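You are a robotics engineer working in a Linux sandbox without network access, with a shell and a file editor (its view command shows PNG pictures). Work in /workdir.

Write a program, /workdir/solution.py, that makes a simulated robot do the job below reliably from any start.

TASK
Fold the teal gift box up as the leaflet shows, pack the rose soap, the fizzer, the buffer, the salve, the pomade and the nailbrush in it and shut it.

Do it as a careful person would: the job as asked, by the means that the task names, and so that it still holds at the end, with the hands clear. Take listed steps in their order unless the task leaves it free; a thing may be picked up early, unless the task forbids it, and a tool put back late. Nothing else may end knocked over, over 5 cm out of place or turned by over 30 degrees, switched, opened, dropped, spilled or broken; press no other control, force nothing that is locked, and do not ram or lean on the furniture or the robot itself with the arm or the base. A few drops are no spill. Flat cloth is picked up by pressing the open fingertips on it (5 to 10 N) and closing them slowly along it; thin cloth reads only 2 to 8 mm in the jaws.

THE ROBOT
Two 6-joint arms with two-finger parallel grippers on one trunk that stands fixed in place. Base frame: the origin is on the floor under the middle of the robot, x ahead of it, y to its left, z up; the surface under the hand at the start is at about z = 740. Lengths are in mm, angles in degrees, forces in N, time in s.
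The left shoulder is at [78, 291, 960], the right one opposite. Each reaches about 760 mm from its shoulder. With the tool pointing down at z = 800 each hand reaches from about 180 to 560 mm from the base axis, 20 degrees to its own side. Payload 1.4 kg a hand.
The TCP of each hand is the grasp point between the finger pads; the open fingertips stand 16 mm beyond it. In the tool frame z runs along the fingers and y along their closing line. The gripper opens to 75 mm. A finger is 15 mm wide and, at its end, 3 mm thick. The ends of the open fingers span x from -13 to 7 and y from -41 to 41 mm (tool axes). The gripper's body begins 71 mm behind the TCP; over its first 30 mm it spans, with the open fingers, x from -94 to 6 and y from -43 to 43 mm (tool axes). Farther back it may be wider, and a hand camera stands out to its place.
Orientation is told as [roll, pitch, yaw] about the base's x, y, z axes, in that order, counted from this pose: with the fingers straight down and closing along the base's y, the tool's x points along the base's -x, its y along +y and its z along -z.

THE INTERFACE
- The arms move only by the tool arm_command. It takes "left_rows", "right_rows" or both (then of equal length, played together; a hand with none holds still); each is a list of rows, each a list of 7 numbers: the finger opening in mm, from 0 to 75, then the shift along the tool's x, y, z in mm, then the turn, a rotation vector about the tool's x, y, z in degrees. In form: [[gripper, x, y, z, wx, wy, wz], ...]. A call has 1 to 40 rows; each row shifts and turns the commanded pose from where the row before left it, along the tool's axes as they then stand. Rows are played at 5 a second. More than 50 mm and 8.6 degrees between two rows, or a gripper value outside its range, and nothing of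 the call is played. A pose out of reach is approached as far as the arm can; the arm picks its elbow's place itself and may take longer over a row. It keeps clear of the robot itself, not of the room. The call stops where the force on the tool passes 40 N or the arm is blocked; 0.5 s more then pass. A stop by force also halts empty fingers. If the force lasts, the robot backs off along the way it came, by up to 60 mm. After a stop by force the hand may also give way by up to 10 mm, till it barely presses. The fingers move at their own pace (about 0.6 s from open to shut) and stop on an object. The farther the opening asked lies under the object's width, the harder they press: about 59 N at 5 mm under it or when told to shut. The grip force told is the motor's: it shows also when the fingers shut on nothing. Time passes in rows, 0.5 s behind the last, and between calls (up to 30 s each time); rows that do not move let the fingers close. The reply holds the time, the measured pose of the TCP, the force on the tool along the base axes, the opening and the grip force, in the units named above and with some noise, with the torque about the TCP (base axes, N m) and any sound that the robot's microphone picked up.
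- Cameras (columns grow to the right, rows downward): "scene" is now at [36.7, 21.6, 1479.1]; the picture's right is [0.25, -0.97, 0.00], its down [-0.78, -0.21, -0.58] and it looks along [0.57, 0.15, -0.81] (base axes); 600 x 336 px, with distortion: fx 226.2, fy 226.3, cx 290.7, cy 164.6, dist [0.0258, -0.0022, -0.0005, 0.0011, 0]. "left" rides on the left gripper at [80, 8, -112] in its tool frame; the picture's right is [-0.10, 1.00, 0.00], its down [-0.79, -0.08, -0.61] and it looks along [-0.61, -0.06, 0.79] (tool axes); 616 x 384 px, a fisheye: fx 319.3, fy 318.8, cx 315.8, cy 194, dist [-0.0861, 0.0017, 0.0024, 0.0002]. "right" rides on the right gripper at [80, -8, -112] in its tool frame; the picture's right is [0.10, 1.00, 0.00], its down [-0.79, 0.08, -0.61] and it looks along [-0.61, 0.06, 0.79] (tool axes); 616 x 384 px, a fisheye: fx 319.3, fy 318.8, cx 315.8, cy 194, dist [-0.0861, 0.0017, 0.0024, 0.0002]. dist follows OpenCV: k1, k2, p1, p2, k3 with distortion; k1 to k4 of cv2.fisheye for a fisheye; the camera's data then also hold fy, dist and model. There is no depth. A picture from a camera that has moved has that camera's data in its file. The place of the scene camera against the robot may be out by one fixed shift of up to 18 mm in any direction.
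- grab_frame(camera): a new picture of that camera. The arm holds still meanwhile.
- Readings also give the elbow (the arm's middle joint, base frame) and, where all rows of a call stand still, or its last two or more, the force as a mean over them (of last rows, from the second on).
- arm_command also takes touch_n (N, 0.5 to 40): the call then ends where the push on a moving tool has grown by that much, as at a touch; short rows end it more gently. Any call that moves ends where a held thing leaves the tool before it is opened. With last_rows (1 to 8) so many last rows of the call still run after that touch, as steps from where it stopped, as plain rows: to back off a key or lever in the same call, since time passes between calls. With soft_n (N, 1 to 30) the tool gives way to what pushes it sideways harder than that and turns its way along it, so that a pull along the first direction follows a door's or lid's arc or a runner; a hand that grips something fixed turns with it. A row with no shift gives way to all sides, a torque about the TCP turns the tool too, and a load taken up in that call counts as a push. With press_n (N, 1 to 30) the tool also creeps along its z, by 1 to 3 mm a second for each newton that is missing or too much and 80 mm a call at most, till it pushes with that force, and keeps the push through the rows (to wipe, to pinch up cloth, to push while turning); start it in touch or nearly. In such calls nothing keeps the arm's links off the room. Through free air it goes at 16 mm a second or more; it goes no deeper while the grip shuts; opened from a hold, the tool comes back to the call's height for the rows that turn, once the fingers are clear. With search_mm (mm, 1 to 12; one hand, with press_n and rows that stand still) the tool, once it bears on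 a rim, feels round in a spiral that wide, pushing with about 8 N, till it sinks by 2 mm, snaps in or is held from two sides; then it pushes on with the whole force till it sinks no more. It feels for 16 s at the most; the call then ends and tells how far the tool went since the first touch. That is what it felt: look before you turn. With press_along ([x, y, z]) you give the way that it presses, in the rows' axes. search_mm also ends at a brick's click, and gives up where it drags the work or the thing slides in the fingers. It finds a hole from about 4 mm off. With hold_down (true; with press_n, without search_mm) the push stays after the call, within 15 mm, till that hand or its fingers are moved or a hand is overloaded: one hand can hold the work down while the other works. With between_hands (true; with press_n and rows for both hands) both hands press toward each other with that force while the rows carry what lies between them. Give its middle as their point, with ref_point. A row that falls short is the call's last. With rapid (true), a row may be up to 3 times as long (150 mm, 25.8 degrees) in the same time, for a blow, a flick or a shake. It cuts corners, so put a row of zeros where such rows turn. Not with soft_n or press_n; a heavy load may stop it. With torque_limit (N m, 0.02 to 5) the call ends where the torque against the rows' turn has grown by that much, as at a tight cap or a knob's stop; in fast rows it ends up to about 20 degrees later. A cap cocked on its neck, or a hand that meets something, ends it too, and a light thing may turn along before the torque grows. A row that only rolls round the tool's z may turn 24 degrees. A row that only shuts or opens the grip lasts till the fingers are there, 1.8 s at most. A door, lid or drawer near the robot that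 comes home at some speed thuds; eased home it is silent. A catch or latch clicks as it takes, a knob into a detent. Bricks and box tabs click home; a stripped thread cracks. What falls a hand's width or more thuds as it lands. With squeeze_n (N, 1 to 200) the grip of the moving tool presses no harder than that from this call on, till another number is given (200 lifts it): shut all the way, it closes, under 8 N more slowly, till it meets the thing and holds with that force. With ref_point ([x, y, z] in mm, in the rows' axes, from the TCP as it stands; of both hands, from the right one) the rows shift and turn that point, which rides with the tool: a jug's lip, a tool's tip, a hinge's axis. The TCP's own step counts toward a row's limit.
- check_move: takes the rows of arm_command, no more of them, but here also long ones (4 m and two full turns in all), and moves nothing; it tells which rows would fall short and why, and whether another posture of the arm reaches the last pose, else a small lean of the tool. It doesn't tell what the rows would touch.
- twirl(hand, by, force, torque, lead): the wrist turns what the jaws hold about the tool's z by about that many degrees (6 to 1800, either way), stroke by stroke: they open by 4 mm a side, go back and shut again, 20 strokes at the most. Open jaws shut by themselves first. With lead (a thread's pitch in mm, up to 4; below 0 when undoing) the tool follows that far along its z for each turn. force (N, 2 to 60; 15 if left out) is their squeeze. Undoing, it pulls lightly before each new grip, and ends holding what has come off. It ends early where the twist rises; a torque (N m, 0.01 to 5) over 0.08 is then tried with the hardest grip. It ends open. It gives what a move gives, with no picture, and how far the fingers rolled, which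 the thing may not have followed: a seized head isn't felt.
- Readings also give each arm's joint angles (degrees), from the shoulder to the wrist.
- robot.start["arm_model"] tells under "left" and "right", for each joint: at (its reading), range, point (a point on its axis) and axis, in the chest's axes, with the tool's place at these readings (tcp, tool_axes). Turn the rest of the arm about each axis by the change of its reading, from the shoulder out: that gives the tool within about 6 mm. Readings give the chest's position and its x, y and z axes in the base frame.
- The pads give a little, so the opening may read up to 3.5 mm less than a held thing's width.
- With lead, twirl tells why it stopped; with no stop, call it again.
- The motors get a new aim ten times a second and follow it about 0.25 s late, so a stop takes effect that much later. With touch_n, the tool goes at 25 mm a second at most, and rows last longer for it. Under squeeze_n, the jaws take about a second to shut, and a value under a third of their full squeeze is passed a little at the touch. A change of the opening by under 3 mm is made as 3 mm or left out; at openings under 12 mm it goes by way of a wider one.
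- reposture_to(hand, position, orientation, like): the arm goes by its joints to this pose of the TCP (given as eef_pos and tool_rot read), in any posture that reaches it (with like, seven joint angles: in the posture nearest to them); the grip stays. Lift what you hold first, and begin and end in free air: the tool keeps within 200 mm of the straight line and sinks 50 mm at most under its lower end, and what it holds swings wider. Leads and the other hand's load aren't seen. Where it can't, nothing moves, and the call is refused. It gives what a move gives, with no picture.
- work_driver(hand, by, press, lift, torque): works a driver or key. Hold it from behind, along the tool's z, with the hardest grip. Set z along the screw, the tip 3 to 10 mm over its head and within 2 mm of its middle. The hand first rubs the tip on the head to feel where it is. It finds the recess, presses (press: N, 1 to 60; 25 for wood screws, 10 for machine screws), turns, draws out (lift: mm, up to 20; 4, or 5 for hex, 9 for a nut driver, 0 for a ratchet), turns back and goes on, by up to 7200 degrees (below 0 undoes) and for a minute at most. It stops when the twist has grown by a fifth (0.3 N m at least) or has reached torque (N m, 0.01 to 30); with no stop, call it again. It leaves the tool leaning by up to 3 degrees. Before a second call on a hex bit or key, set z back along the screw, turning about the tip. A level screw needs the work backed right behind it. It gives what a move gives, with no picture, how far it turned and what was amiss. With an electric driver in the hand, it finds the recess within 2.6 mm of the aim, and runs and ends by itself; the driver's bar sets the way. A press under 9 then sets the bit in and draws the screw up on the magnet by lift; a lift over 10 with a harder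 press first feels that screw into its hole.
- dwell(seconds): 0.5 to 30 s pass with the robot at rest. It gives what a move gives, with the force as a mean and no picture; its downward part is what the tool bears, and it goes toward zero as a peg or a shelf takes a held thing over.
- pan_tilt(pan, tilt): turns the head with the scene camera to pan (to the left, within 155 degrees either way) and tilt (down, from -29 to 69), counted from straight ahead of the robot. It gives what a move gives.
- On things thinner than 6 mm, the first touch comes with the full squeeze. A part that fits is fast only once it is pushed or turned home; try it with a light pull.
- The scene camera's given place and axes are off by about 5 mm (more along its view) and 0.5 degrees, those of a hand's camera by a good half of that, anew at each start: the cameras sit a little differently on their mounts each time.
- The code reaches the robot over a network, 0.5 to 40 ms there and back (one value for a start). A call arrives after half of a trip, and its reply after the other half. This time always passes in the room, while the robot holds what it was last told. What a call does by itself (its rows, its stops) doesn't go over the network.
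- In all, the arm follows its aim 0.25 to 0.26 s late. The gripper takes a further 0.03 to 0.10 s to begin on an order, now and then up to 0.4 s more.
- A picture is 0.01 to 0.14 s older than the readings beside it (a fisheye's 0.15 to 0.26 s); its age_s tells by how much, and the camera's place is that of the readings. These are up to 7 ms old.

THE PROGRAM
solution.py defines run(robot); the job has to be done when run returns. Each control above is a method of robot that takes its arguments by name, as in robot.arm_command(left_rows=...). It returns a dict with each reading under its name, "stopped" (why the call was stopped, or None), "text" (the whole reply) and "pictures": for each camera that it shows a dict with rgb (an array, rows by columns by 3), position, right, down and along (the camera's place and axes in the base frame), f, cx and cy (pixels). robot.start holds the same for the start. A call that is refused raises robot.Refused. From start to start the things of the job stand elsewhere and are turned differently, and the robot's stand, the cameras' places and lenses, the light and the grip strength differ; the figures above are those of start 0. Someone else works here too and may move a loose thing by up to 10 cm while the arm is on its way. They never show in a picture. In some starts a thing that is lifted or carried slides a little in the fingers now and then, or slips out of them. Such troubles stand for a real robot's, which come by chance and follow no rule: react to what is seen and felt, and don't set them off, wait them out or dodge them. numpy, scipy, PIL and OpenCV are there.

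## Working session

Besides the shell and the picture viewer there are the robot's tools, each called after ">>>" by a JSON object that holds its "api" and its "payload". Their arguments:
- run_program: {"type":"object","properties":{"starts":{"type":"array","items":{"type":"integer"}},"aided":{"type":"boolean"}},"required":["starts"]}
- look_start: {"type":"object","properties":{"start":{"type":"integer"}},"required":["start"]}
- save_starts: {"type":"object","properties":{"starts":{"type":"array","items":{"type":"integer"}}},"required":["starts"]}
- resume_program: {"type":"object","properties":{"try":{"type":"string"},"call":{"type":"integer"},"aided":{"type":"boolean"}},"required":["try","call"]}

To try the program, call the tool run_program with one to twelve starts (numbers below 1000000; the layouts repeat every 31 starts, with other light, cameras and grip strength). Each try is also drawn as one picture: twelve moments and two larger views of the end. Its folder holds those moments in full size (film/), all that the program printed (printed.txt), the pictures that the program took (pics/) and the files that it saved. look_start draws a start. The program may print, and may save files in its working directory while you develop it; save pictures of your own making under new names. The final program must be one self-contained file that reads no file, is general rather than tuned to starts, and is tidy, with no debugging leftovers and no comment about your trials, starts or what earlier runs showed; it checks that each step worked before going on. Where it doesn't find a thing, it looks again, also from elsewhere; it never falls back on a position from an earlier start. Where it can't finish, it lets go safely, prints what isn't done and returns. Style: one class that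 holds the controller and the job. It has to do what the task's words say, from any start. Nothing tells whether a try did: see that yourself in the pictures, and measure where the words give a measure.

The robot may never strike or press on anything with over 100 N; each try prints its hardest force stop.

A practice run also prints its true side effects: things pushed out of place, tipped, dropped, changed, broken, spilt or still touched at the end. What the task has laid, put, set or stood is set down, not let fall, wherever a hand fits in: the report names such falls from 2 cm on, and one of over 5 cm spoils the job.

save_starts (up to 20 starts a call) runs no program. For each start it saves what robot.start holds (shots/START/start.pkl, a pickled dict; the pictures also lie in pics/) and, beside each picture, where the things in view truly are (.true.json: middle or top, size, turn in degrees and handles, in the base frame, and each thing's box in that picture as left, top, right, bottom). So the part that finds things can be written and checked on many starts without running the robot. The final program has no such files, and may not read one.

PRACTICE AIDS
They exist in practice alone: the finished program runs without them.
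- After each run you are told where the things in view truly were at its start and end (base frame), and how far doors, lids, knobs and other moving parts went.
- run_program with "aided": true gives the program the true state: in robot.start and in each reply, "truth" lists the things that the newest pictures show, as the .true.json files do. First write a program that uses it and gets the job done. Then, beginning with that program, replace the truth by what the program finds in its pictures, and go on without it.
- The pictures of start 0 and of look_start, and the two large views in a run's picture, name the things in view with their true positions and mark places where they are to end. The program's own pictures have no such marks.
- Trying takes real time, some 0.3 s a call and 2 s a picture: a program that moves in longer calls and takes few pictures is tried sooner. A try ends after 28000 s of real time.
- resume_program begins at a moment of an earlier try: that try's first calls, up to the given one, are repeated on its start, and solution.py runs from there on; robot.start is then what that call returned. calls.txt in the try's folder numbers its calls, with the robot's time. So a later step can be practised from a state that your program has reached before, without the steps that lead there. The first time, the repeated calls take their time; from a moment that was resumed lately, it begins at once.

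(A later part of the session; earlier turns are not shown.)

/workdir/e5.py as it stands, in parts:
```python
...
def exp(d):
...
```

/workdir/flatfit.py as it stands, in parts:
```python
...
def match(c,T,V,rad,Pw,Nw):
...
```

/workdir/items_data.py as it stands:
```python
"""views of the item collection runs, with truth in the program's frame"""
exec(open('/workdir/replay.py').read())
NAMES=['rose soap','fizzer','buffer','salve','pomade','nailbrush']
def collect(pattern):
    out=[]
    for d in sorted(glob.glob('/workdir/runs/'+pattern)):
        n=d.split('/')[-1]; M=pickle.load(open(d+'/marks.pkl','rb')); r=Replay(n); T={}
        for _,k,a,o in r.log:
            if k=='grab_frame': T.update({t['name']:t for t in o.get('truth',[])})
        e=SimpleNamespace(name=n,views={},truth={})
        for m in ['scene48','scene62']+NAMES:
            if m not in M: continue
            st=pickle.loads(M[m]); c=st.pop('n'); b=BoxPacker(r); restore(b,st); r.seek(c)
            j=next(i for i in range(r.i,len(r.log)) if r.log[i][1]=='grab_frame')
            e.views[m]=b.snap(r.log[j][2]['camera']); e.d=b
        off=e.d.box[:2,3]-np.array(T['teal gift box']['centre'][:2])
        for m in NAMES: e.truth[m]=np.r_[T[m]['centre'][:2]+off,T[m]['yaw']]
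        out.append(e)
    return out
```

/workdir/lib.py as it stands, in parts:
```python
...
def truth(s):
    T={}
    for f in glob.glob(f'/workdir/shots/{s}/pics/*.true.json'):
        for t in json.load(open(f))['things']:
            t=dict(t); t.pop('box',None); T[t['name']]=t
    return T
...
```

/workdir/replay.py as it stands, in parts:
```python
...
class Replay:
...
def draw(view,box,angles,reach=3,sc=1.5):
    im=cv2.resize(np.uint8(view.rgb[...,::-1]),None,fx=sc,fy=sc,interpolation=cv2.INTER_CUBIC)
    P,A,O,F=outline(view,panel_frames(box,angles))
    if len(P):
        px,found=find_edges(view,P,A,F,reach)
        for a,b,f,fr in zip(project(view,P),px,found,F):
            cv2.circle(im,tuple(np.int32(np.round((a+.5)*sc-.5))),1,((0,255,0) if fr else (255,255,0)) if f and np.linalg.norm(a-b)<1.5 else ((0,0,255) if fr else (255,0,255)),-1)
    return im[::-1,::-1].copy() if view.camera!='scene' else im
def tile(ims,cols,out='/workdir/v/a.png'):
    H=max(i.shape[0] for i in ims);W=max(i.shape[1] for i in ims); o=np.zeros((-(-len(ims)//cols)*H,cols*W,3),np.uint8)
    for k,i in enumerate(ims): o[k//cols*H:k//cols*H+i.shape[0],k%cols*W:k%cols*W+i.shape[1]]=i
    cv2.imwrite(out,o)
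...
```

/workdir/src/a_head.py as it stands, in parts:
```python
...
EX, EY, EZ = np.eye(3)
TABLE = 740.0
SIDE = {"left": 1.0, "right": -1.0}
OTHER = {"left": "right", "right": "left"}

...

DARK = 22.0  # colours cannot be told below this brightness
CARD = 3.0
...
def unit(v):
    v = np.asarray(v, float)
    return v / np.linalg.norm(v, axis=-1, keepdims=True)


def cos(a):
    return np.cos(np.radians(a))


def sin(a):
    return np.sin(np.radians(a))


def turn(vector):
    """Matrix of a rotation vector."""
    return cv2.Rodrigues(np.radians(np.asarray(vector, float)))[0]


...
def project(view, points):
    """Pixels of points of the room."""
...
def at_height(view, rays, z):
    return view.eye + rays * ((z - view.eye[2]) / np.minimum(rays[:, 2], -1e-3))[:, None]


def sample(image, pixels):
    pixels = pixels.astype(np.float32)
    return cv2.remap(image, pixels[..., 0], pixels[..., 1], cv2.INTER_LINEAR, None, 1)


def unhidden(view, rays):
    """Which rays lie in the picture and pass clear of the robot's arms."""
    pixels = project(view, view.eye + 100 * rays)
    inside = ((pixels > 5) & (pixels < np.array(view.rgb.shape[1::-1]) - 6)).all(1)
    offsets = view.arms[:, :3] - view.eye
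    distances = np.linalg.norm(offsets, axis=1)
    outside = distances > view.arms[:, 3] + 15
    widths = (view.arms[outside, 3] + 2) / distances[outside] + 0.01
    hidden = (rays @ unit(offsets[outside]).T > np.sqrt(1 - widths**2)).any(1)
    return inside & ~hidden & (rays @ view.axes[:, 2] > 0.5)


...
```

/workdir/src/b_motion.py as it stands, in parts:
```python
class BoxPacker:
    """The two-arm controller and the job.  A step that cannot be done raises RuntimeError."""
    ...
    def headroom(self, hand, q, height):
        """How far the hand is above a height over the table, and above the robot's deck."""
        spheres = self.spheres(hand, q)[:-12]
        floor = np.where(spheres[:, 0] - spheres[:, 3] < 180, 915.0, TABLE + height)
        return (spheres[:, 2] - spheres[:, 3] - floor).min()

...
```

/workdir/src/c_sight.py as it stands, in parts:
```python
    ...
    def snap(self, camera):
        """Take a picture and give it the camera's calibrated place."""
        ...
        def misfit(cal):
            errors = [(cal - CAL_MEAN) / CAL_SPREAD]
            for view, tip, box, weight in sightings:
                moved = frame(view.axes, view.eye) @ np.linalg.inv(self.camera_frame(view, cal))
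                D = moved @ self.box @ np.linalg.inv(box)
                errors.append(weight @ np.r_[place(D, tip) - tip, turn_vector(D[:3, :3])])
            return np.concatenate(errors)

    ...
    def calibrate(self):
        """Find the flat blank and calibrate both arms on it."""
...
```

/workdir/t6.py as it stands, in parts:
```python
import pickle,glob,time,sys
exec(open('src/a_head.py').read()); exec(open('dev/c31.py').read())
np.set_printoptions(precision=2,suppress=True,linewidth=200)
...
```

View /workdir/v/a.png

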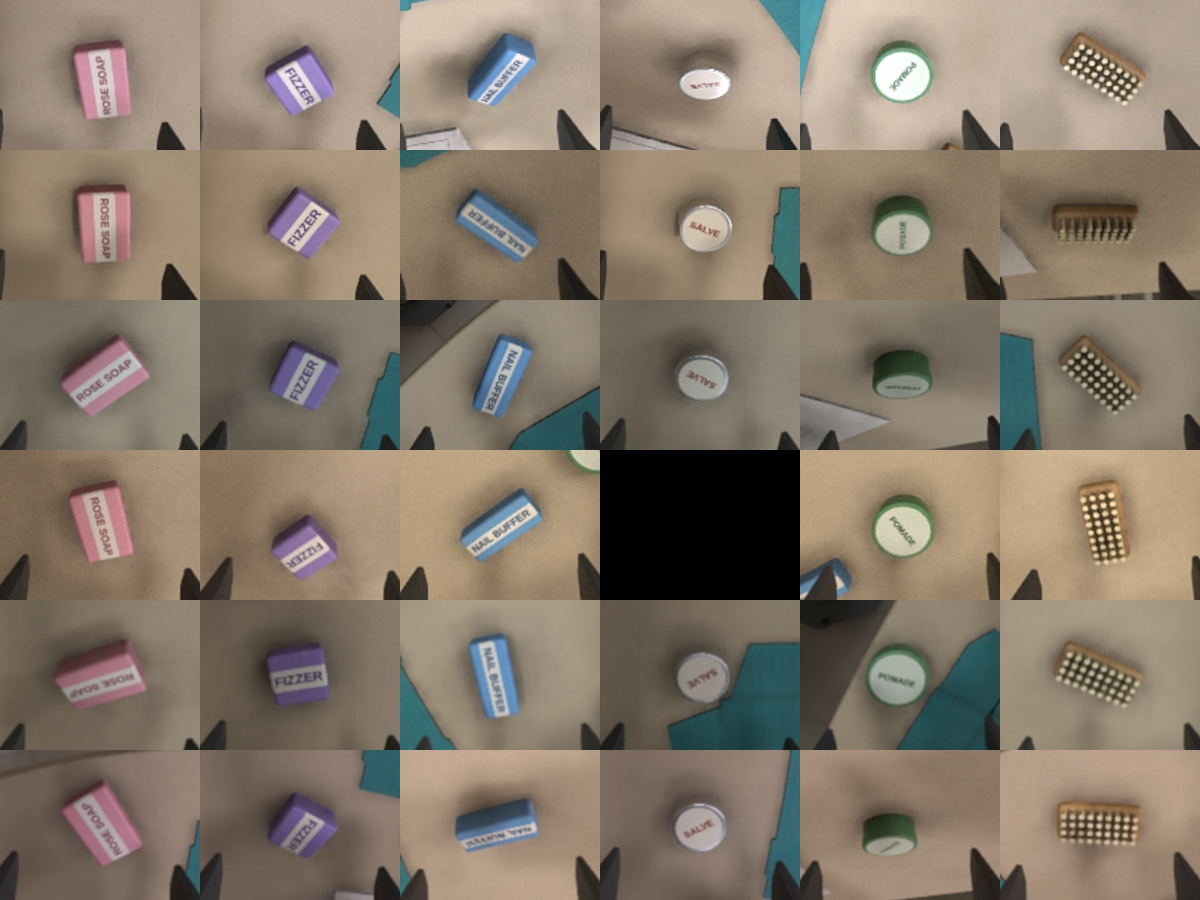

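```bash
cd /workdir && python3 - <<'E'
s=open('src/a_head.py').read()
s=s.replace('''    """Which rays lie in the picture and pass clear of the robot's arms."""''','''    """Which rays lie in the picture and pass clear of the robot's arms and deck."""''')
s=s.replace('''    return inside & ~hidden & (rays @ view.axes[:, 2] > 0.5)''','''    if not view.fisheye:
        hidden |= at_height(view, rays, DECK_Z)[:, 0] < DECK_X
    return inside & ~hidden & (rays @ view.axes[:, 2] > 0.5)''')
s=s.replace('TABLE = 740.0\n','TABLE = 740.0\nDECK_X, DECK_Z = 180.0, 893.0  # front edge of the robot\'s deck\n')
open('src/a_head.py','w').write(s)
s=open('src/b_motion.py').read()
s=s.replace("< 180, 915.0,","< DECK_X, DECK_Z + 22,")
open('src/b_motion.py','w').write(s)
E
cat > src/a_items.py <<'E'

def top_view(view, z):
    """The scene picture as a map of the plane at height z; rows run along x, columns along y.

    Gives the logarithm of the colours, where the map is teal, and where it is in sight.
    """
    points = np.dstack([MAP, np.full(MAP.shape[:2], z)])
    pixels = project(view, points)
    rays = unit(points - view.eye)
    seen = np.array([unhidden(view, row) for row in rays])
    return np.log(sample(view.rgb, pixels) + 8), sample(view.teal, pixels) > 0.5, seen


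def disc(size):
    return cv2.getStructuringElement(cv2.MORPH_ELLIPSE, (int(size / CELL) | 1,) * 2)


def grown(mask, by):
    return cv2.dilate(np.uint8(mask), disc(2 * by)) > 0


def wide_parts(mask, width):
    return cv2.morphologyEx(np.uint8(mask), cv2.MORPH_OPEN, disc(width)) > 0


def largest(mask):
    labels = cv2.connectedComponents(np.uint8(mask), connectivity=4)[1]
    return labels == np.bincount(labels[mask], minlength=2)[1:].argmax() + 1


def blurred(image, width):
    return cv2.GaussianBlur(np.float32(image), (0, 0), width / CELL)


def survey(view):
    """The table's front edge, where it is bare, and the small things that stand out on it."""
    colour, teal, seen = top_view(view, TABLE)
    soft = blurred(colour, 4)
    hue = soft - soft.mean(2, keepdims=True)
    rough = np.linalg.norm(np.gradient(soft, CELL, axis=(0, 1)), axis=(0, 3)) > 0.014
    middle = (abs(MAP - [470, 0]) < [110, 520]).all(2) & seen & ~teal
    plain = seen & ~rough & (np.linalg.norm(hue - np.median(hue[middle], 0), axis=2) < 0.07)
    labels = cv2.connectedComponents(np.uint8(wide_parts(plain, 15)), connectivity=4)[1]
    bare = (np.bincount(labels[middle], minlength=labels.max() + 1)[labels] > 500) & (labels > 0)
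    top = np.zeros(bare.shape, np.uint8)
    cv2.fillConvexPoly(top, cv2.convexHull(cv2.findNonZero(np.uint8(bare))), 1)
    box = grown(largest(wide_parts(teal & (MAP[..., 0] < 720), 30)), 30) & teal
    box = grown(box, 7)
    stand = grown(wide_parts((top > 0) & ~bare & ~box & seen, 90), 3)
    ground = blurred(colour * bare[..., None], 25) / (blurred(bare, 25)[..., None] + 1e-9)
    known = (top > 0) & seen & ~box & ~stand
    contrast = np.where(known[..., None], colour - ground, 0)
    strength = blurred(np.minimum(np.linalg.norm(contrast, axis=2), 0.5), 11)
    peaks = (strength == cv2.dilate(strength, disc(50))) & (strength > 0.12)
    tints = blurred(contrast, 8)[peaks]
    rays = unit(np.column_stack([MAP[peaks], [TABLE] * len(tints)]) - view.eye)
    return SimpleNamespace(
        edge=np.median(MAP[top.argmax(0), 0, 0][top.any(0)]) - 8,
        bare=bare, top=top, box=box, strength=strength[peaks],
        stand=stand,
        spots=at_height(view, rays, TABLE + 11)[:, :2],
        tints=tints,
    )

E
python3 - <<'E'
s=open('/workdir/src/a_head.py').read()
s=s.replace('DARK = 22.0','''CELL = 2.5
MAP = np.dstack(np.mgrid[150:900:CELL, -720:720:CELL])  # x and y of the table map's cells
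DARK = 22.0''')
open('/workdir/src/a_head.py','w').write(s)
E
cat > sv.py <<'E'
exec(open('/workdir/items_data.py').read())
import lib
def shot(s):
    st=lib.start(s)
    class R:
        start=st
        def dwell(self,**k): return {**st,'text':''}
        def grab_frame(self,**k): return st
    b=BoxPacker(R()); v=b.snap('scene'); v.arms[:,3]+=22; T=lib.truth(s)
    return 's%d'%s,v,{m:np.r_[T[m]['centre'][:2],T[m]['yaw']] for m in NAMES if m in T}
def scenes(): return [(e.name[4:]+m[5:],e.views[m],e.truth) for e in collect('071_*') for m in ('scene62','scene48')]
def show(v,S,n):
    c,_,seen=top_view(v,TABLE); im=np.uint8(np.clip(np.exp(c)-8,0,255))[...,::-1].copy()
    for m,col in ((S.bare,(0,255,0)),(S.stand,(0,0,255))):
        cv2.drawContours(im,cv2.findContours(np.uint8(m),cv2.RETR_LIST,cv2.CHAIN_APPROX_NONE)[0],-1,col,1)
    for p in S.spots: cv2.circle(im,(int((p[1]+720)/CELL),int((p[0]-150)/CELL)),3,(0,255,255),-1)
    r=int((S.edge-150)/CELL); im[r]=255
    im=cv2.resize(im[::-1,::-1],None,fx=.66,fy=.66,interpolation=cv2.INTER_AREA); cv2.putText(im,n,(3,14),0,.5,(0,255,255),1); return im
E
python3 - <<'E'
exec(open('/workdir/sv.py').read())
ims=[];P={m:[] for m in NAMES}
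for n,v,T in scenes():
    t=time.time(); S=survey(v); ims.append(show(v,S,n)); used=set(); r=[]
    for m,p in T.items():
        d=np.linalg.norm(S.spots-p[:2],axis=1); i=d.argmin(); used.add(i); r.append('%.0f/%.2f'%(d[i],S.strength[i])); P[m].append(S.tints[i])
    print(n,'edge',S.edge,r,[(S.spots[i].round(),round(float(S.strength[i]),2)) for i in range(len(S.spots)) if i not in used],'%.1f'%(time.time()-t))
np.set_printoptions(precision=2)
for m in P: print(m,np.mean(P[m],0),np.std(P[m],0))
tile(ims[::2],3)
E
```

```text
start2362 edge 214.5 ['17/0.38', '6/0.39', '15/0.47', '1/0.43', '20/0.44', '24/0.42'] [(array([ 480., -625.]), 0.18), (array([ 589., -633.]), 0.21), (array([ 643., -628.]), 0.18), (array([ 692., -628.]), 0.18), (array([ 751., -628.]), 0.17), (array([ 815., -630.]), 0.19), (array([ 860., -630.]), 0.16)] 0.3
start2348 edge 207.0 ['11/0.38', '6/0.40', '14/0.47', '2/0.42', '19/0.43', '22/0.41'] [(array([ 483., -630.]), 0.17), (array([ 545., -630.]), 0.17), (array([ 611., -630.]), 0.19), (array([ 712., -628.]), 0.17), (array([ 813., -630.]), 0.16)] 0.3
start2562 edge 287.0 ['13/0.37', '13/0.41', '19/0.43', '6/0.38', '15/0.44', '4/0.47'] [] 0.2
start2548 edge 287.0 ['21/0.36', '13/0.41', '18/0.42', '10/0.38', '14/0.43', '11/0.45'] [(array([671., 278.]), 0.13)] 0.3
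start2762 edge 229.5 ['13/0.41', '15/0.42', '8/0.45', '7/0.39', '13/0.44', '13/0.47'] [(array([601., -59.]), 0.14)] 0.3
start2748 edge 229.5 ['8/0.41', '13/0.41', '9/0.45', '5/0.38', '12/0.44', '16/0.46'] [] 0.3
start3062 edge 214.5 ['5/0.38', '14/0.42', '16/0.47', '5/0.35', '17/0.41', '13/0.45'] [(array([ 552., -709.]), 0.23)] 0.3
start3048 edge 207.0 ['4/0.38', '13/0.42', '17/0.47', '7/0.36', '18/0.42', '5/0.42'] [] 0.3
start562 edge 224.5 ['18/0.41', '9/0.43', '15/0.45', '5/0.38', '2/0.40', '14/0.45'] [] 0.3
start548 edge 224.5 ['20/0.41', '10/0.43', '15/0.45', '7/0.37', '3/0.39', '12/0.45'] [(array([673., 143.]), 0.13)] 0.3
start962 edge 339.5 ['10/0.39', '12/0.43', '9/0.46', '11/0.39', '11/0.43', '13/0.44'] [] 0.2
start948 edge 342.0 ['3/0.38', '10/0.41', '9/0.46', '5/0.38', '8/0.43', '5/0.44'] [] 0.2
rose soap [ 0.07 -0.06  0.1 ] [0.14 0.16 0.18]
fizzer [-0.2  -0.21  0.13] [0.04 0.04 0.06]
buffer [-0.63 -0.4  -0.15] [0.13 0.12 0.12]
salve [0.08 0.13 0.2 ] [0.08 0.08 0.09]
pomade [-0.52 -0.31 -0.38] [0.28 0.25 0.31]
nailbrush [-0.35 -0.39 -0.49] [0.03 0.04 0.05]
```

View /workdir/v/a.png

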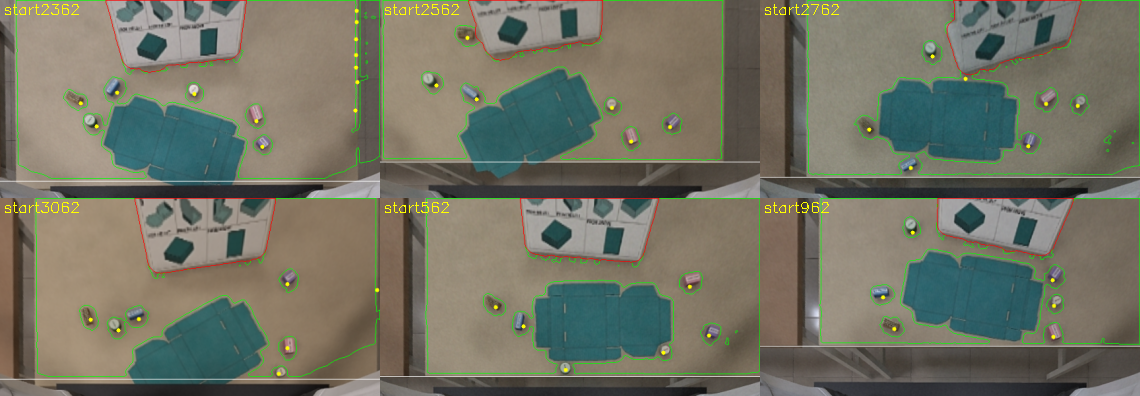

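```bash
cd /workdir && python3 - <<'E'
s=open('src/a_items.py').read()
i=s.index("    labels = cv2.connectedComponents(np.uint8(wide_parts(plain"); j=s.index("    rays = unit(np.column_stack([MAP[peaks]")
s=s[:i]+'''    labels = cv2.connectedComponents(np.uint8(wide_parts(plain, 15)), connectivity=4)[1]
    bare = (np.bincount(labels[middle], minlength=labels.max() + 1)[labels] > 500) & (labels > 0)
    top = np.zeros(bare.shape, np.uint8)
    cv2.fillConvexPoly(top, cv2.convexHull(cv2.findNonZero(np.uint8(bare))), 1)
    box = grown(largest(wide_parts(teal & (MAP[..., 0] < 720), 30)), 30) & teal
    box = grown(box, 7)
    stand = grown(wide_parts((top > 0) & ~bare & ~box & seen, 90), 3)
    ground = blurred(colour * bare[..., None], 25) / (blurred(bare, 25)[..., None] + 1e-9)
    known = grown(top, 10) & seen & ~box & ~stand
    contrast = np.where(known[..., None], np.exp(colour - ground) - 1, 0)
    detail = abs(colour - blurred(colour, 5)).mean(2) * known
    strength = blurred(np.minimum(3 * contrast.std(2) + detail, 0.35), 12)
    peaks = (strength == cv2.dilate(strength, disc(50))) & (strength > 0.09)
    tints = blurred(contrast, 9)[peaks]
'''+s[j:]
open('src/a_items.py','w').write(s)
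E
cat > t1.py <<'E'
exec(open('/workdir/sv.py').read())
ims=[];P={m:[] for m in NAMES};D={m:[] for m in NAMES}
for n,v,T in scenes()+[shot(s) for s in range(40)]:
    S=survey(v); ims.append(show(v,S,n)); used=set(); r=[]
    for m,p in T.items():
        if not unhidden(v,unit(np.array([[*p[:2],750]])+[[30,0,0],[-30,0,0],[0,30,0],[0,-30,0]]-v.eye)).all(): continue
        d=np.linalg.norm(S.spots-p[:2],axis=1); i=d.argmin(); used.add(i)
        if d[i]>30: r.append(m); continue
        P[m].append(np.r_[S.tints[i].mean(),S.tints[i]@[1,-1,0],S.tints[i]@[0,-1,1],S.strength[i]])
        if n[1]=='t': D[m].append(S.spots[i]-p[:2])
    x=[(S.spots[i].round().tolist(),round(float(S.strength[i]),2)) for i in range(len(S.spots)) if i not in used and min(np.linalg.norm(S.spots[i]-p[:2]) for p in T.values())>40]
    st=MAP[S.stand&(MAP[...,0]>520)]
    print(n,'e%d'%S.edge,st[st[:,0].argmin()].astype(int) if len(st) else '',r or '',x[:2] or '',end=' | ')
np.set_printoptions(precision=2)
print()
for m in P: print(m,len(P[m]),np.mean(P[m],0),np.std(P[m],0),np.min(P[m],0)[3].round(2),np.mean(D[m],0),np.std(D[m],0))
tile(ims[12:28],4)
E
python3 t1.py
```

```text
start2362 e214 [625 147]   | start2348 e207 [620 192]   | start2562 e287 [670 260]   | start2548 e287 [687 277]   | start2762 e229 [615 -77]   | start2748 e229 [617 -75]  [([451.0, 539.0], 0.1)] | start3062 e214 [612 105]  [([596.0, -709.0], 0.09)] | start3048 e207 [615  87]   | start562 e224 [ 655 -235]   | start548 e224 [ 655 -232]  [([222.0, -249.0], 0.09)] | start962 e339 [ 680 -347]  [([451.0, 490.0], 0.13)] | start948 e342 [ 672 -342]  [([474.0, 493.0], 0.13)] | s0 e254 [ 622 -152]  [([663.0, 64.0], 0.29), ([764.0, -54.0], 0.09)] | s1 e287   [([813.0, 121.0], 0.31)] | s2 e282 [632 250]   | Traceback (most recent call last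):
  File "/workdir/t1.py", line 4, in <module>
    S=survey(v); ims.append(show(v,S,n)); used=set(); r=[]
  File "<string>", line 483, in survey
cv2.error: OpenCV(4.12.0) /io/opencv/modules/imgproc/src/convhull.cpp:143: error: (-215:Assertion failed) total >= 0 && (depth == CV_32F || depth == CV_32S) in function 'convexHull'
```

```bash
cd /workdir && sed -i 's/^    S=survey(v); ims/    try: S=survey(v)\n    except Exception: print(n,"fail",end=" | "); continue\n    ims/' t1.py && python3 t1.py | sed 's/start9.*s0 /s0 /' | cut -c500-
```

```text
ail | s4 e302 [692 137] ['fizzer'] [([843.0, 212.0], 0.27)] | s5 e240 [682 -15] ['salve'] [([710.0, -91.0], 0.34), ([862.0, 162.0], 0.26)] | s6 e337 [ 770 -132]   | s7 e279 [670  80]  [([559.0, -18.0], 0.1), ([773.0, -188.0], 0.34)] | s8 e320 [ 660 -187]   | s9 e342 [ 685 -350]  [([747.0, -163.0], 0.33), ([858.0, -424.0], 0.31)] | s10 e289 [717 167]  [([779.0, -20.0], 0.3), ([884.0, 227.0], 0.27)] | s11 e239 [620  55]   | s12 e287    | s13 fail | s14 e274 [685  42]  [([281.0, 69.0], 0.24), ([451.0, 497.0], 0.11)] | s15 e402   [([845.0, 17.0], 0.28)] | s16 e297  ['pomade']  | s17 fail | s18 e395 [735 -65]  [([793.0, -195.0], 0.31), ([872.0, -17.0], 0.22)] | s19 e299 [ 712 -275]  [([884.0, -357.0], 0.21), ([884.0, 104.0], 0.14)] | s20 e234 [630 140]   | s21 fail | s22 e284   [([796.0, 254.0], 0.34)] | s23 e287   [([658.0, 57.0], 0.1)] | s24 e302 [645  37]  [([675.0, 145.0], 0.32), ([769.0, 30.0], 0.09)] | s25 e292 [695 267] ['pomade']  | s26 fail | s27 fail | s28 e342   [([710.0, -251.0], 0.1), ([720.0, -89.0], 0.35)] | s29 e209    | s30 e214   [([648.0, -69.0], 0.1)] | s31 e239 [ 622 -162]  [([244.0, 180.0], 0.18)] | s32 e284    | s33 e287 [627 242]   | Traceback (most recent call last):
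  File "/workdir/t1.py", line 9, in <module>
    d=np.linalg.norm(S.spots-p[:2],axis=1); i=d.argmin(); used.add(i)
                                              ~~~~~~~~^^
ValueError: attempt to get argmin of an empty sequence
```

```bash
cd /workdir && sed -i 's/^    try: S=survey(v)/    try: S=survey(v); S.spots[0]/' t1.py && python3 t1.py | tail -6
```

```text
rose soap 24 [0.19 0.13 0.21 0.3 ] [0.04 0.01 0.01 0.01] 0.28 [-1.39  0.83] [2.28 1.13]
fizzer 24 [ 0.12 -0.02  0.36  0.32] [0.02 0.01 0.02 0.  ] 0.31 [ 0.1  -0.11] [1.96 1.17]
buffer 33 [ 0.02 -0.19  0.28  0.31] [0.05 0.01 0.01 0.01] 0.29 [0.89 0.69] [1.84 1.62]
salve 24 [ 0.25 -0.05  0.11  0.23] [0.06 0.01 0.01 0.01] 0.21 [ 1.94 -0.12] [2.17 2.25]
pomade 31 [ 0.16 -0.15  0.07  0.3 ] [0.04 0.01 0.01 0.02] 0.22 [0.59 0.13] [2.28 1.17]
nailbrush 33 [-0.34  0.03 -0.06  0.17] [0.04 0.01 0.01 0.01] 0.13 [-12.06 -11.26] [4.32 4.33]
```

```bash
cd /workdir && cat > src/a_items.py <<'E'

def top_view(view, cells, z):
    """A picture as a map of the plane at height z; rows run along x, columns along y.

    Gives the logarithm of the colours, where the map is teal, and where it is in sight.
    """
    points = np.dstack([cells, np.full(cells.shape[:2], z)])
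    pixels = project(view, points)
    seen = np.array([unhidden(view, row) for row in unit(points - view.eye)])
    return np.log(sample(view.rgb, pixels) + 8), sample(view.teal, pixels) > 0.5, seen


def disc(width):
    return cv2.getStructuringElement(cv2.MORPH_ELLIPSE, (width | 1, width | 1))


def grown(mask, by):
    return cv2.dilate(np.uint8(mask), disc(2 * by)) > 0


def wide_parts(mask, width):
    return cv2.morphologyEx(np.uint8(mask), cv2.MORPH_OPEN, disc(width)) > 0


def blurred(image, width):
    return cv2.GaussianBlur(np.float32(image), (0, 0), width)


def survey(view):
    """The table's front edge, the leaflet's stand, and the small things that stand out."""
    colour, teal, seen = top_view(view, MAP, TABLE)
    soft = blurred(colour, 1.6)
    hue = soft - soft.mean(2, keepdims=True)
    smooth = np.linalg.norm(np.gradient(soft, axis=(0, 1)), axis=(0, 3)) < 0.035
    middle = (abs(MAP - [470, 0]) < [110, 520]).all(2) & seen & ~teal
    plain = seen & smooth & (np.linalg.norm(hue - np.median(hue[middle], 0), axis=2) < 0.07)
    count, labels = cv2.connectedComponents(np.uint8(wide_parts(plain, 7)), connectivity=4)
    bare = (np.bincount(labels[middle], minlength=count)[labels] > 500) & (labels > 0)
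    if not bare.any():
        raise RuntimeError("the table cannot be made out")
    hull = cv2.convexHull(cv2.findNonZero(np.uint8(bare)))
    top = cv2.fillConvexPoly(np.zeros(bare.shape, np.uint8), hull, 1) > 0
    box = grown(grown(wide_parts(teal, 13), 12) & teal, 3)
    stand = grown(wide_parts(top & seen & ~bare & ~grown(wide_parts(teal, 41), 25), 37), 1)
    known = grown(top, 4) & seen & ~box & ~stand
    ground = blurred(colour * bare[..., None], 10) / (blurred(bare, 10)[..., None] + 1e-9)
    contrast = np.where(known[..., None], np.exp(colour - ground) - 1, 0)
    detail = abs(colour - blurred(colour, 2)).mean(2) * known
    strength = blurred(np.minimum(3 * contrast.std(2) + detail, 0.35), 5)
    peaks = (strength == cv2.dilate(strength, disc(21))) & (strength > 0.07)
    r, g, b = blurred(contrast, 3.6)[peaks].T
    rays = unit(np.column_stack([MAP[peaks], np.full(len(r), TABLE)]) - view.eye)
    return SimpleNamespace(
        edge=np.median(MAP[top.argmax(0), 0, 0][top.any(0)]) - 8,
        stand=MAP[stand & ~np.roll(stand, 1, 0) & (MAP[..., 0] > 520)],
        spots=at_height(view, rays, TABLE + 11)[:, :2],
        looks=np.column_stack([(r + g + b) / 3, r - g, b - g, strength[peaks]]),
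    )


def item_outline(item, yaw):
    """Corners of an item's footprint about its middle."""
    if item.round:
        angles = np.arange(0, 360, 15)
        return np.column_stack([cos(angles), sin(angles)]) * item.width / 2
    corners = np.array([(1, 1), (-1, 1), (-1, -1), (1, -1)]) * [item.length, item.width] / 2
    return corners @ turn(yaw * EZ)[:2, :2].T


def fit_item(view, item, spot):
    """Match an item's silhouette near a spot.  Gives how well it stands out, its place and yaw."""

    def filled(points):
        hull = cv2.convexHull(np.int32((points[:, ::-1] + 60) * 16))
        return cv2.fillConvexPoly(np.zeros((121, 121), np.float32), hull, 1, shift=4)

    for reach in (32, 5):
        cells = spot + np.dstack(np.mgrid[-90:91, -90:91])
        colour, teal, seen = top_view(view, cells, TABLE + ITEM_HEIGHT)
        known = seen & ~grown(teal & (colour[..., 2] < colour[..., 1] + 0.2), 4)
        if known.mean() < 0.1:
            return 0.0, spot, 0.0
        hue = (blurred(colour, 1) - np.median(colour[known], 0)).std(2)
        detail = blurred(abs(blurred(colour, 0.7) - blurred(colour, 2.5)).mean(2), 1.5)
        strength = np.float32(np.minimum(10 * hue + 5 * detail, 1) * known)
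        down = ITEM_HEIGHT / (view.eye[2] - TABLE)
        matches = []
        for yaw in range(0, 1 if item.round else 180, 4):
            corners = item_outline(item, yaw)
            body = filled(np.vstack([corners, corners + (view.eye[:2] - spot - corners) * down]))
            inner, ring = body + filled(corners), grown(body, 6) - body
            score = cv2.filter2D(strength, -1, inner / inner.sum() - ring / ring.sum())
            score[abs(cells - spot).max(2) > reach] = -1
            matches.append((score.max(), cells.reshape(-1, 2)[score.argmax()], yaw))
        score, spot, yaw = max(matches, key=lambda match: match[0])
    return score, spot, yaw

E
python3 - <<'E'
s=open('/workdir/src/a_head.py').read()
s=s.replace('''CELL = 2.5
MAP = np.dstack(np.mgrid[150:900:CELL, -720:720:CELL])  # x and y of the table map's cells
''','''# Length, width, roundness, place in the box, and how each looks from afar against the table:
# its lightness, red less green, blue less green, and how much it stands out.
ITEMS = {
    "nailbrush": (60, 28, False, (0, 0), (-0.34, 0.03, -0.06, 0.17)),
    "buffer": (56, 24, False, (0, 0), (0.02, -0.19, 0.28, 0.31)),
    "rose soap": (52, 34, False, (0, 0), (0.19, 0.13, 0.21, 0.30)),
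    "pomade": (42, 42, True, (0, 0), (0.16, -0.15, 0.07, 0.30)),
    "fizzer": (36, 36, False, (0, 0), (0.12, -0.02, 0.36, 0.32)),
    "salve": (36, 36, True, (0, 0), (0.25, -0.05, 0.11, 0.23)),
}
ITEM_HEIGHT = 19.0
LOOK_SPREAD = np.array([0.08, 0.025, 0.03, 0.04])
MAP = np.dstack(np.mgrid[150:900:2.5, -720:720:2.5])  # x and y of the table map's cells

''')
open('/workdir/src/a_head.py','w').write(s)
E
cat > t2.py <<'E'
exec(open('/workdir/items_data.py').read())
rng=np.random.default_rng(0)
for e in collect('071_*'):
    r=[]
    for m in NAMES:
        if m not in e.views: continue
        l,w,ro,*_=ITEMS[m]; it=SimpleNamespace(length=l,width=w,round=ro); p=e.truth[m]; t=time.time()
        sc,sp,yaw=fit_item(e.views[m],it,p[:2]+rng.uniform(-20,20,2)); per=90 if l==w else 180
        f=max(fit_item(e.views[m],it,p[:2]+o)[0] for o in ([0,75],[0,-75],[-75,0]))
        r.append('%s %.2f(%.2f) %.0f,%.0f y%.0f'%(m[:3],sc,f,*(sp-p[:2]),0 if ro else (yaw-p[2]+per/2)%per-per/2))
    print(e.name[9:],' | '.join(r))
E
python3 t2.py
```

```text
23 ros 0.73(0.04) 3,3 y0 | fiz 0.77(0.04) 4,1 y1 | buf 0.80(0.27) -3,1 y0 | sal 0.55(0.07) -1,4 y0 | pom 0.79(0.02) -2,1 y0 | nai 0.78(0.20) -7,0 y0
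25 ros 0.72(0.21) -2,2 y0 | fiz 0.79(0.04) -2,3 y-2 | buf 0.74(0.10) 1,-2 y2 | sal 0.63(0.03) -1,3 y0 | pom 0.78(0.03) 1,2 y0 | nai 0.67(0.23) -7,-4 y-5
27 ros 0.76(0.47) -0,3 y1 | fiz 0.79(0.05) -0,2 y2 | buf 0.74(0.43) 0,0 y-3 | sal 0.61(0.51) 1,2 y0 | pom 0.69(0.23) 1,1 y0 | nai 0.80(0.13) -2,0 y-1
30 ros 0.76(0.16) -3,2 y2 | fiz 0.79(0.07) 19,3 y1 | buf 0.75(0.43) 1,1 y-2 | pom 0.79(0.52) 2,3 y0 | nai 0.80(0.46) -4,4 y2
5 ros 0.78(0.03) 1,1 y0 | fiz 0.71(0.05) -1,0 y1 | buf 0.69(0.17) -1,-3 y-1 | sal 0.68(0.02) -1,0 y0 | pom 0.50(0.30) -1,-1 y0 | nai 0.78(0.17) -3,-2 y-1
9 ros 0.76(0.18) -1,2 y2 | fiz 0.79(0.12) 1,2 y-2 | buf 0.77(0.29) 1,-2 y2 | sal 0.64(0.03) -0,-0 y0 | pom 0.48(0.14) 1,-9 y0 | nai 0.78(0.26) -3,0 y-1
```

```bash
cd /workdir && python3 - <<'E'
exec(open('/workdir/items_data.py').read())
np.set_printoptions(precision=2)
for e in collect('071_*'):
    r=[]
    for m in ('buffer','pomade'):
        v=e.views[m]; p=e.truth[m][:2]; cells=p+np.dstack(np.mgrid[-150:151:2,-150:151:2]); c,teal,seen=top_view(v,cells,759)
        g=np.median(c[seen&~teal&(np.linalg.norm(cells-p,axis=2)<70)],0); near=np.linalg.norm(cells-p,axis=2)<36; M=np.array([[1,-1,0],[0,-1,1]]).T
        for lab,k in ((m[:3],teal&near&seen),('box',wide_parts(teal,7)&~near&seen)):
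            if k.sum()>10: r.append('%s%d %s %s'%(lab,k.sum(),*np.percentile((c[k]-g)@M,[10,90],0).T))
    print(e.name[9:],' | '.join(r))
E
```

```text
23 box2141 [-0.77 -0.67] [0.17 0.19] | box3082 [-0.77 -0.67] [0.16 0.18]
25 box1792 [-0.77 -0.65] [0.16 0.19]
27 box4853 [-0.74 -0.64] [0.14 0.16] | box1194 [-0.77 -0.67] [0.17 0.19]
30 box1878 [-0.75 -0.64] [0.16 0.18] | box1212 [-0.76 -0.65] [0.16 0.19]
5 box3715 [-0.74 -0.65] [0.16 0.17] | pom95 [-0.75 -0.62] [0.18 0.21] | box6213 [-0.76 -0.65] [0.19 0.2 ]
9 box2525 [-0.75 -0.65] [0.15 0.17] | box1288 [-0.76 -0.65] [0.17 0.19]
```

```bash
cd /workdir && python3 - <<'E'
s=open('src/a_items.py').read()
s=s.replace('''    for reach in (32, 5):
''','''    colour, teal, seen = top_view(view, MAP[70:200:4, 90:-90:4], TABLE)
    ground = np.median(colour[seen & ~teal], 0)
    for reach in (32, 5):
''').replace('''        known = seen & ~grown(teal & (colour[..., 2] < colour[..., 1] + 0.2), 4)
        if known.mean() < 0.1:
            return 0.0, spot, 0.0
        hue = (blurred(colour, 1) - np.median(colour[known], 0)).std(2)
''','''        known = seen & ~grown(teal, 3)
        hue = (blurred(colour, 1) - ground).std(2)
''')
open('src/a_items.py','w').write(s)
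E
python3 t2.py; sed 's/e.views\[m\],it/e.views["scene62"],it/g' t2.py > t3.py; python3 t3.py
```

```text
23 ros 0.73(0.09) 3,3 y0 | fiz 0.77(0.13) 4,1 y1 | buf 0.80(0.26) -3,1 y0 | sal 0.40(0.07) -1,4 y0 | pom 0.79(0.05) -2,1 y0 | nai 0.78(0.21) -7,0 y0
25 ros 0.62(0.19) -3,1 y0 | fiz 0.78(0.06) -2,3 y-2 | buf 0.71(0.10) 1,-2 y2 | sal 0.59(0.05) -1,3 y0 | pom 0.76(0.02) 1,2 y0 | nai 0.63(0.39) -5,-5 y-5
27 ros 0.76(0.42) -0,3 y1 | fiz 0.79(0.08) -0,2 y2 | buf 0.70(0.48) 1,0 y-3 | sal 0.59(0.50) 1,2 y0 | pom 0.70(0.22) 1,1 y0 | nai 0.78(0.06) -2,0 y-1
30 ros 0.73(0.17) -3,3 y2 | fiz 0.79(0.07) 19,3 y1 | buf 0.73(0.43) -0,1 y-2 | pom 0.77(0.53) 2,3 y0 | nai 0.80(0.46) -4,4 y2
5 ros 0.77(0.06) 1,1 y0 | fiz 0.70(0.06) -1,0 y1 | buf 0.62(0.15) -1,-3 y-1 | sal 0.65(0.04) 0,1 y0 | pom 0.72(0.35) -1,-1 y0 | nai 0.78(0.17) -3,-2 y-1
9 ros 0.68(0.28) -1,2 y2 | fiz 0.75(0.12) 1,2 y0 | buf 0.79(0.29) 1,-2 y2 | sal 0.64(0.04) -0,-0 y0 | pom nan(nan) -49,-19 y0 | nai 0.78(0.27) -3,0 y-1
23 ros 0.62(0.63) 1,1 y4 | fiz 0.62(0.13) 3,1 y-9 | buf 0.52(0.15) -1,2 y0 | sal 0.59(0.08) 3,2 y0 | pom 0.64(0.06) -3,0 y0 | nai 0.51(0.21) -9,-5 y0
25 ros 0.63(0.14) -3,0 y-4 | fiz 0.63(0.04) -2,1 y14 | buf 0.50(0.18) 1,1 y14 | sal 0.49(0.10) 1,-0 y0 | pom 0.61(0.02) 2,2 y0 | nai 0.46(0.25) -6,-5 y-1
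27 ros 0.56(0.26) -0,0 y-3 | fiz 0.67(0.08) -0,0 y2 | buf 0.50(0.13) 1,1 y-7 | sal 0.36(0.29) 2,-0 y0 | pom 0.58(0.17) 0,1 y0 | nai 0.47(0.17) -5,-3 y3
30 ros 0.60(0.41) -4,-1 y2 | fiz 0.60(0.03) -1,-2 y-11 | buf 0.51(0.42) -4,-0 y-14 | pom 0.65(0.52) -3,-2 y0 | nai 0.55(0.49) -7,-7 y-2
5 ros 0.58(0.11) -2,-0 y0 | fiz 0.68(0.04) -1,0 y1 | buf 0.55(0.19) -1,-1 y-5 | sal 0.43(0.06) -3,-3 y0 | pom 0.59(0.05) 0,-1 y0 | nai 0.50(0.18) -6,-4 y-1
9 ros 0.64(0.13) -2,0 y-2 | fiz 0.63(0.43) -1,-1 y-10 | buf 0.53(0.26) 2,-1 y2 | sal 0.46(0.40) -1,1 y0 | pom 0.59(0.21) -1,-1 y0 | nai 0.61(0.17) -3,-2 y-1
numpy/_core/fromnumeric.py:3860: RuntimeWarning: Mean of empty slice.
  return _methods._mean(a, axis=axis, dtype=dtype,
numpy/_core/_methods.py:136: RuntimeWarning: invalid value encountered in divide
  ret = um.true_divide(
```

```bash
cd /workdir && python3 - <<'E'
s=open('src/a_items.py').read()
s=s.replace('''    colour, teal, seen = top_view(view, MAP[70:200:4, 90:-90:4], TABLE)
    ground = np.median(colour[seen & ~teal], 0)
''','').replace('''        hue = (blurred(colour, 1) - ground).std(2)
''','''        ground = np.median(colour[known | (known.mean() < 0.4)], 0)
        hue = (blurred(colour, 1) - ground).std(2)
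''').replace('ITEM_HEIGHT','item.height')
open('src/a_items.py','w').write(s)
s=open('src/a_head.py').read()
i=s.index("# Length, width, roundness"); j=s.index("LOOK_SPREAD")
s=s[:i]+'''# An item's slot is its place in the box, ahead and to the left of the middle.  Its look is how
# it shows against the table from afar: lightness, red less green, blue less green, and strength.
ITEM_FIELDS = "name", "length", "width", "height", "round", "slot", "look"
ITEMS = [
    ("rose soap", 52, 34, 20, False, (0, -29), (0.19, 0.13, 0.21, 0.30)),
    ("fizzer", 36, 36, 20, False, (54, -35), (0.12, -0.02, 0.36, 0.32)),
    ("salve", 36, 36, 18, True, (-54, -35), (0.25, -0.05, 0.11, 0.23)),
    ("pomade", 42, 42, 19, True, (0, 33), (0.16, -0.15, 0.07, 0.30)),
    ("buffer", 56, 24, 20, False, (55, 28), (0.02, -0.19, 0.28, 0.31)),
    ("nailbrush", 60, 28, 13, False, (-55, 27), (-0.34, 0.03, -0.06, 0.17)),
]
'''+s[j:]
open('src/a_head.py','w').write(s)
for f in ('t2.py','t3.py'):
    s=open(f).read().replace("l,w,ro,*_=ITEMS[m]; it=SimpleNamespace(length=l,width=w,round=ro);","it=[SimpleNamespace(**dict(zip(ITEM_FIELDS,i))) for i in ITEMS if i[0]==m][0]; l,w,ro=it.length,it.width,it.round;")
    open(f,'w').write(s)
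E
python3 t2.py | sed 's/ros.*| sal/sal/'; python3 t3.py| sed 's/ros.*| nai/nai/'
```

```text
23 sal 0.55(0.06) 0,5 y0 | pom 0.79(0.08) -2,1 y0 | nai 0.80(0.16) -4,1 y0
25 sal 0.62(0.03) -0,3 y0 | pom 0.78(0.03) 1,2 y0 | nai 0.63(0.13) 1,-3 y-5
27 sal 0.61(0.49) 1,2 y0 | pom 0.69(0.23) 1,1 y0 | nai 0.82(0.10) 0,-1 y-1
30 ros 0.77(0.16) -3,3 y2 | fiz 0.78(0.08) 18,3 y1 | buf 0.76(0.43) -0,1 y-2 | pom 0.79(0.52) 2,3 y0 | nai 0.82(0.46) -1,4 y2
5 sal 0.67(0.08) 0,1 y0 | pom 0.45(0.30) -1,-2 y0 | nai 0.80(0.16) -1,-2 y-1
9 sal 0.63(0.16) -0,-0 y0 | pom 0.48(0.14) 1,-9 y0 | nai 0.80(0.24) -0,-1 y-1
23 nai 0.59(0.21) -6,-1 y0
25 nai 0.53(0.19) -0,-2 y-1
27 nai 0.47(0.14) -3,-1 y3
30 nai 0.59(0.46) -4,-4 y-2
5 nai 0.52(0.18) -4,-2 y3
9 nai 0.60(0.16) -2,-1 y-1
```

```bash
cd /workdir && cat > rc.py <<'E'
"""rc.py run: redo the calibration offline"""
exec(open('/workdir/replay.py').read())
r=Replay(sys.argv[1]); ims=[]
class B(BoxPacker):
    def play(s,**k):
        for a in s.arms.values(): a.queue=[]
    def park(s,*h): pass
    def calibrate_arm(s,h):
        ims.clear(); ok=super().calibrate_arm(h); m=s.misfit[21:].reshape(-1,6); print('\n',h,ok,np.linalg.norm(m,axis=1),s.arms[h].cal)
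        if h==(sys.argv+['right'])[2]: tile(ims,4)
        return ok
f0=fit_box
def fit_box(view,*a):
    f=f0(view,*a)
    if view.fisheye: print('%.2f/%d'%(f.quality,f.support),end=' '); ims.append(draw(view,f.box,f.angles,sc=.55))
    return f
B(r).calibrate()
E
python3 rc.py 071_start30
```

```text
Traceback (most recent call last):
  File "/workdir/rc.py", line 17, in <module>
    B(r).calibrate()
    ~~~~~~~~~~~~~~^^
  File "<string>", line 973, in calibrate
  File "/workdir/rc.py", line 9, in calibrate_arm
    ims.clear(); ok=super().calibrate_arm(h); m=s.misfit[21:].reshape(-1,6); print('\n',h,ok,np.linalg.norm(m,axis=1),s.arms[h].cal)
                    ~~~~~~~~~~~~~~~~~~~~~^^^
  File "<string>", line 953, in calibrate_arm
  File "<string>", line 806, in snap
KeyError: 'left'
```

```bash
cd /workdir && python3 - <<'E'
s=open('rc.py').read()
s=s.replace("    def park(s,*h): pass\n","""    def park(s,*h): pass
    def snap(s,c):
        r.i=next(i for i in range(r.i,len(r.log)) if r.log[i][2].get('camera')==c); return super().snap(c)
""")
open('rc.py','w').write(s)
E
python3 rc.py 071_start30
```

```text
0.97/103 0.99/54 0.99/74 0.97/71 0.96/49 0.98/73 0.99/78 0.63/39 0.84/89 0.93/64 0.98/110 0.99/148 
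 left True [3.2 4.5 2.  1.6 3.  2.8 3.2 2.7 2.4 1.6 3.6] [ -0.2   0.3   0.1  -1.6  -0.1  -1.6  -1.1 -10.1   2.    0.1  -1.1   0.1   0.    0.6   0.5  -0.1  -0.2  -0.2   2.9  -0.4  -2.3]
0.87/96 0.94/81 0.97/64 0.98/76 0.96/54 0.96/47 0.94/62 0.83/75 0.94/88 0.99/100 0.99/116 0.99/126 
 right True [ 1.9  4.2  2.8  2.5  5.4  3.4  5.5  3.8  4.4  3.5 11.5  2.5] [  0.9  -0.6   0.8   6.9   0.3   0.8  37.2 -13.   -5.2   0.9  -0.5   0.1   0.    0.2   0.9   0.1  -0.1  -0.1  -0.8  -1.4  -1.1]
```

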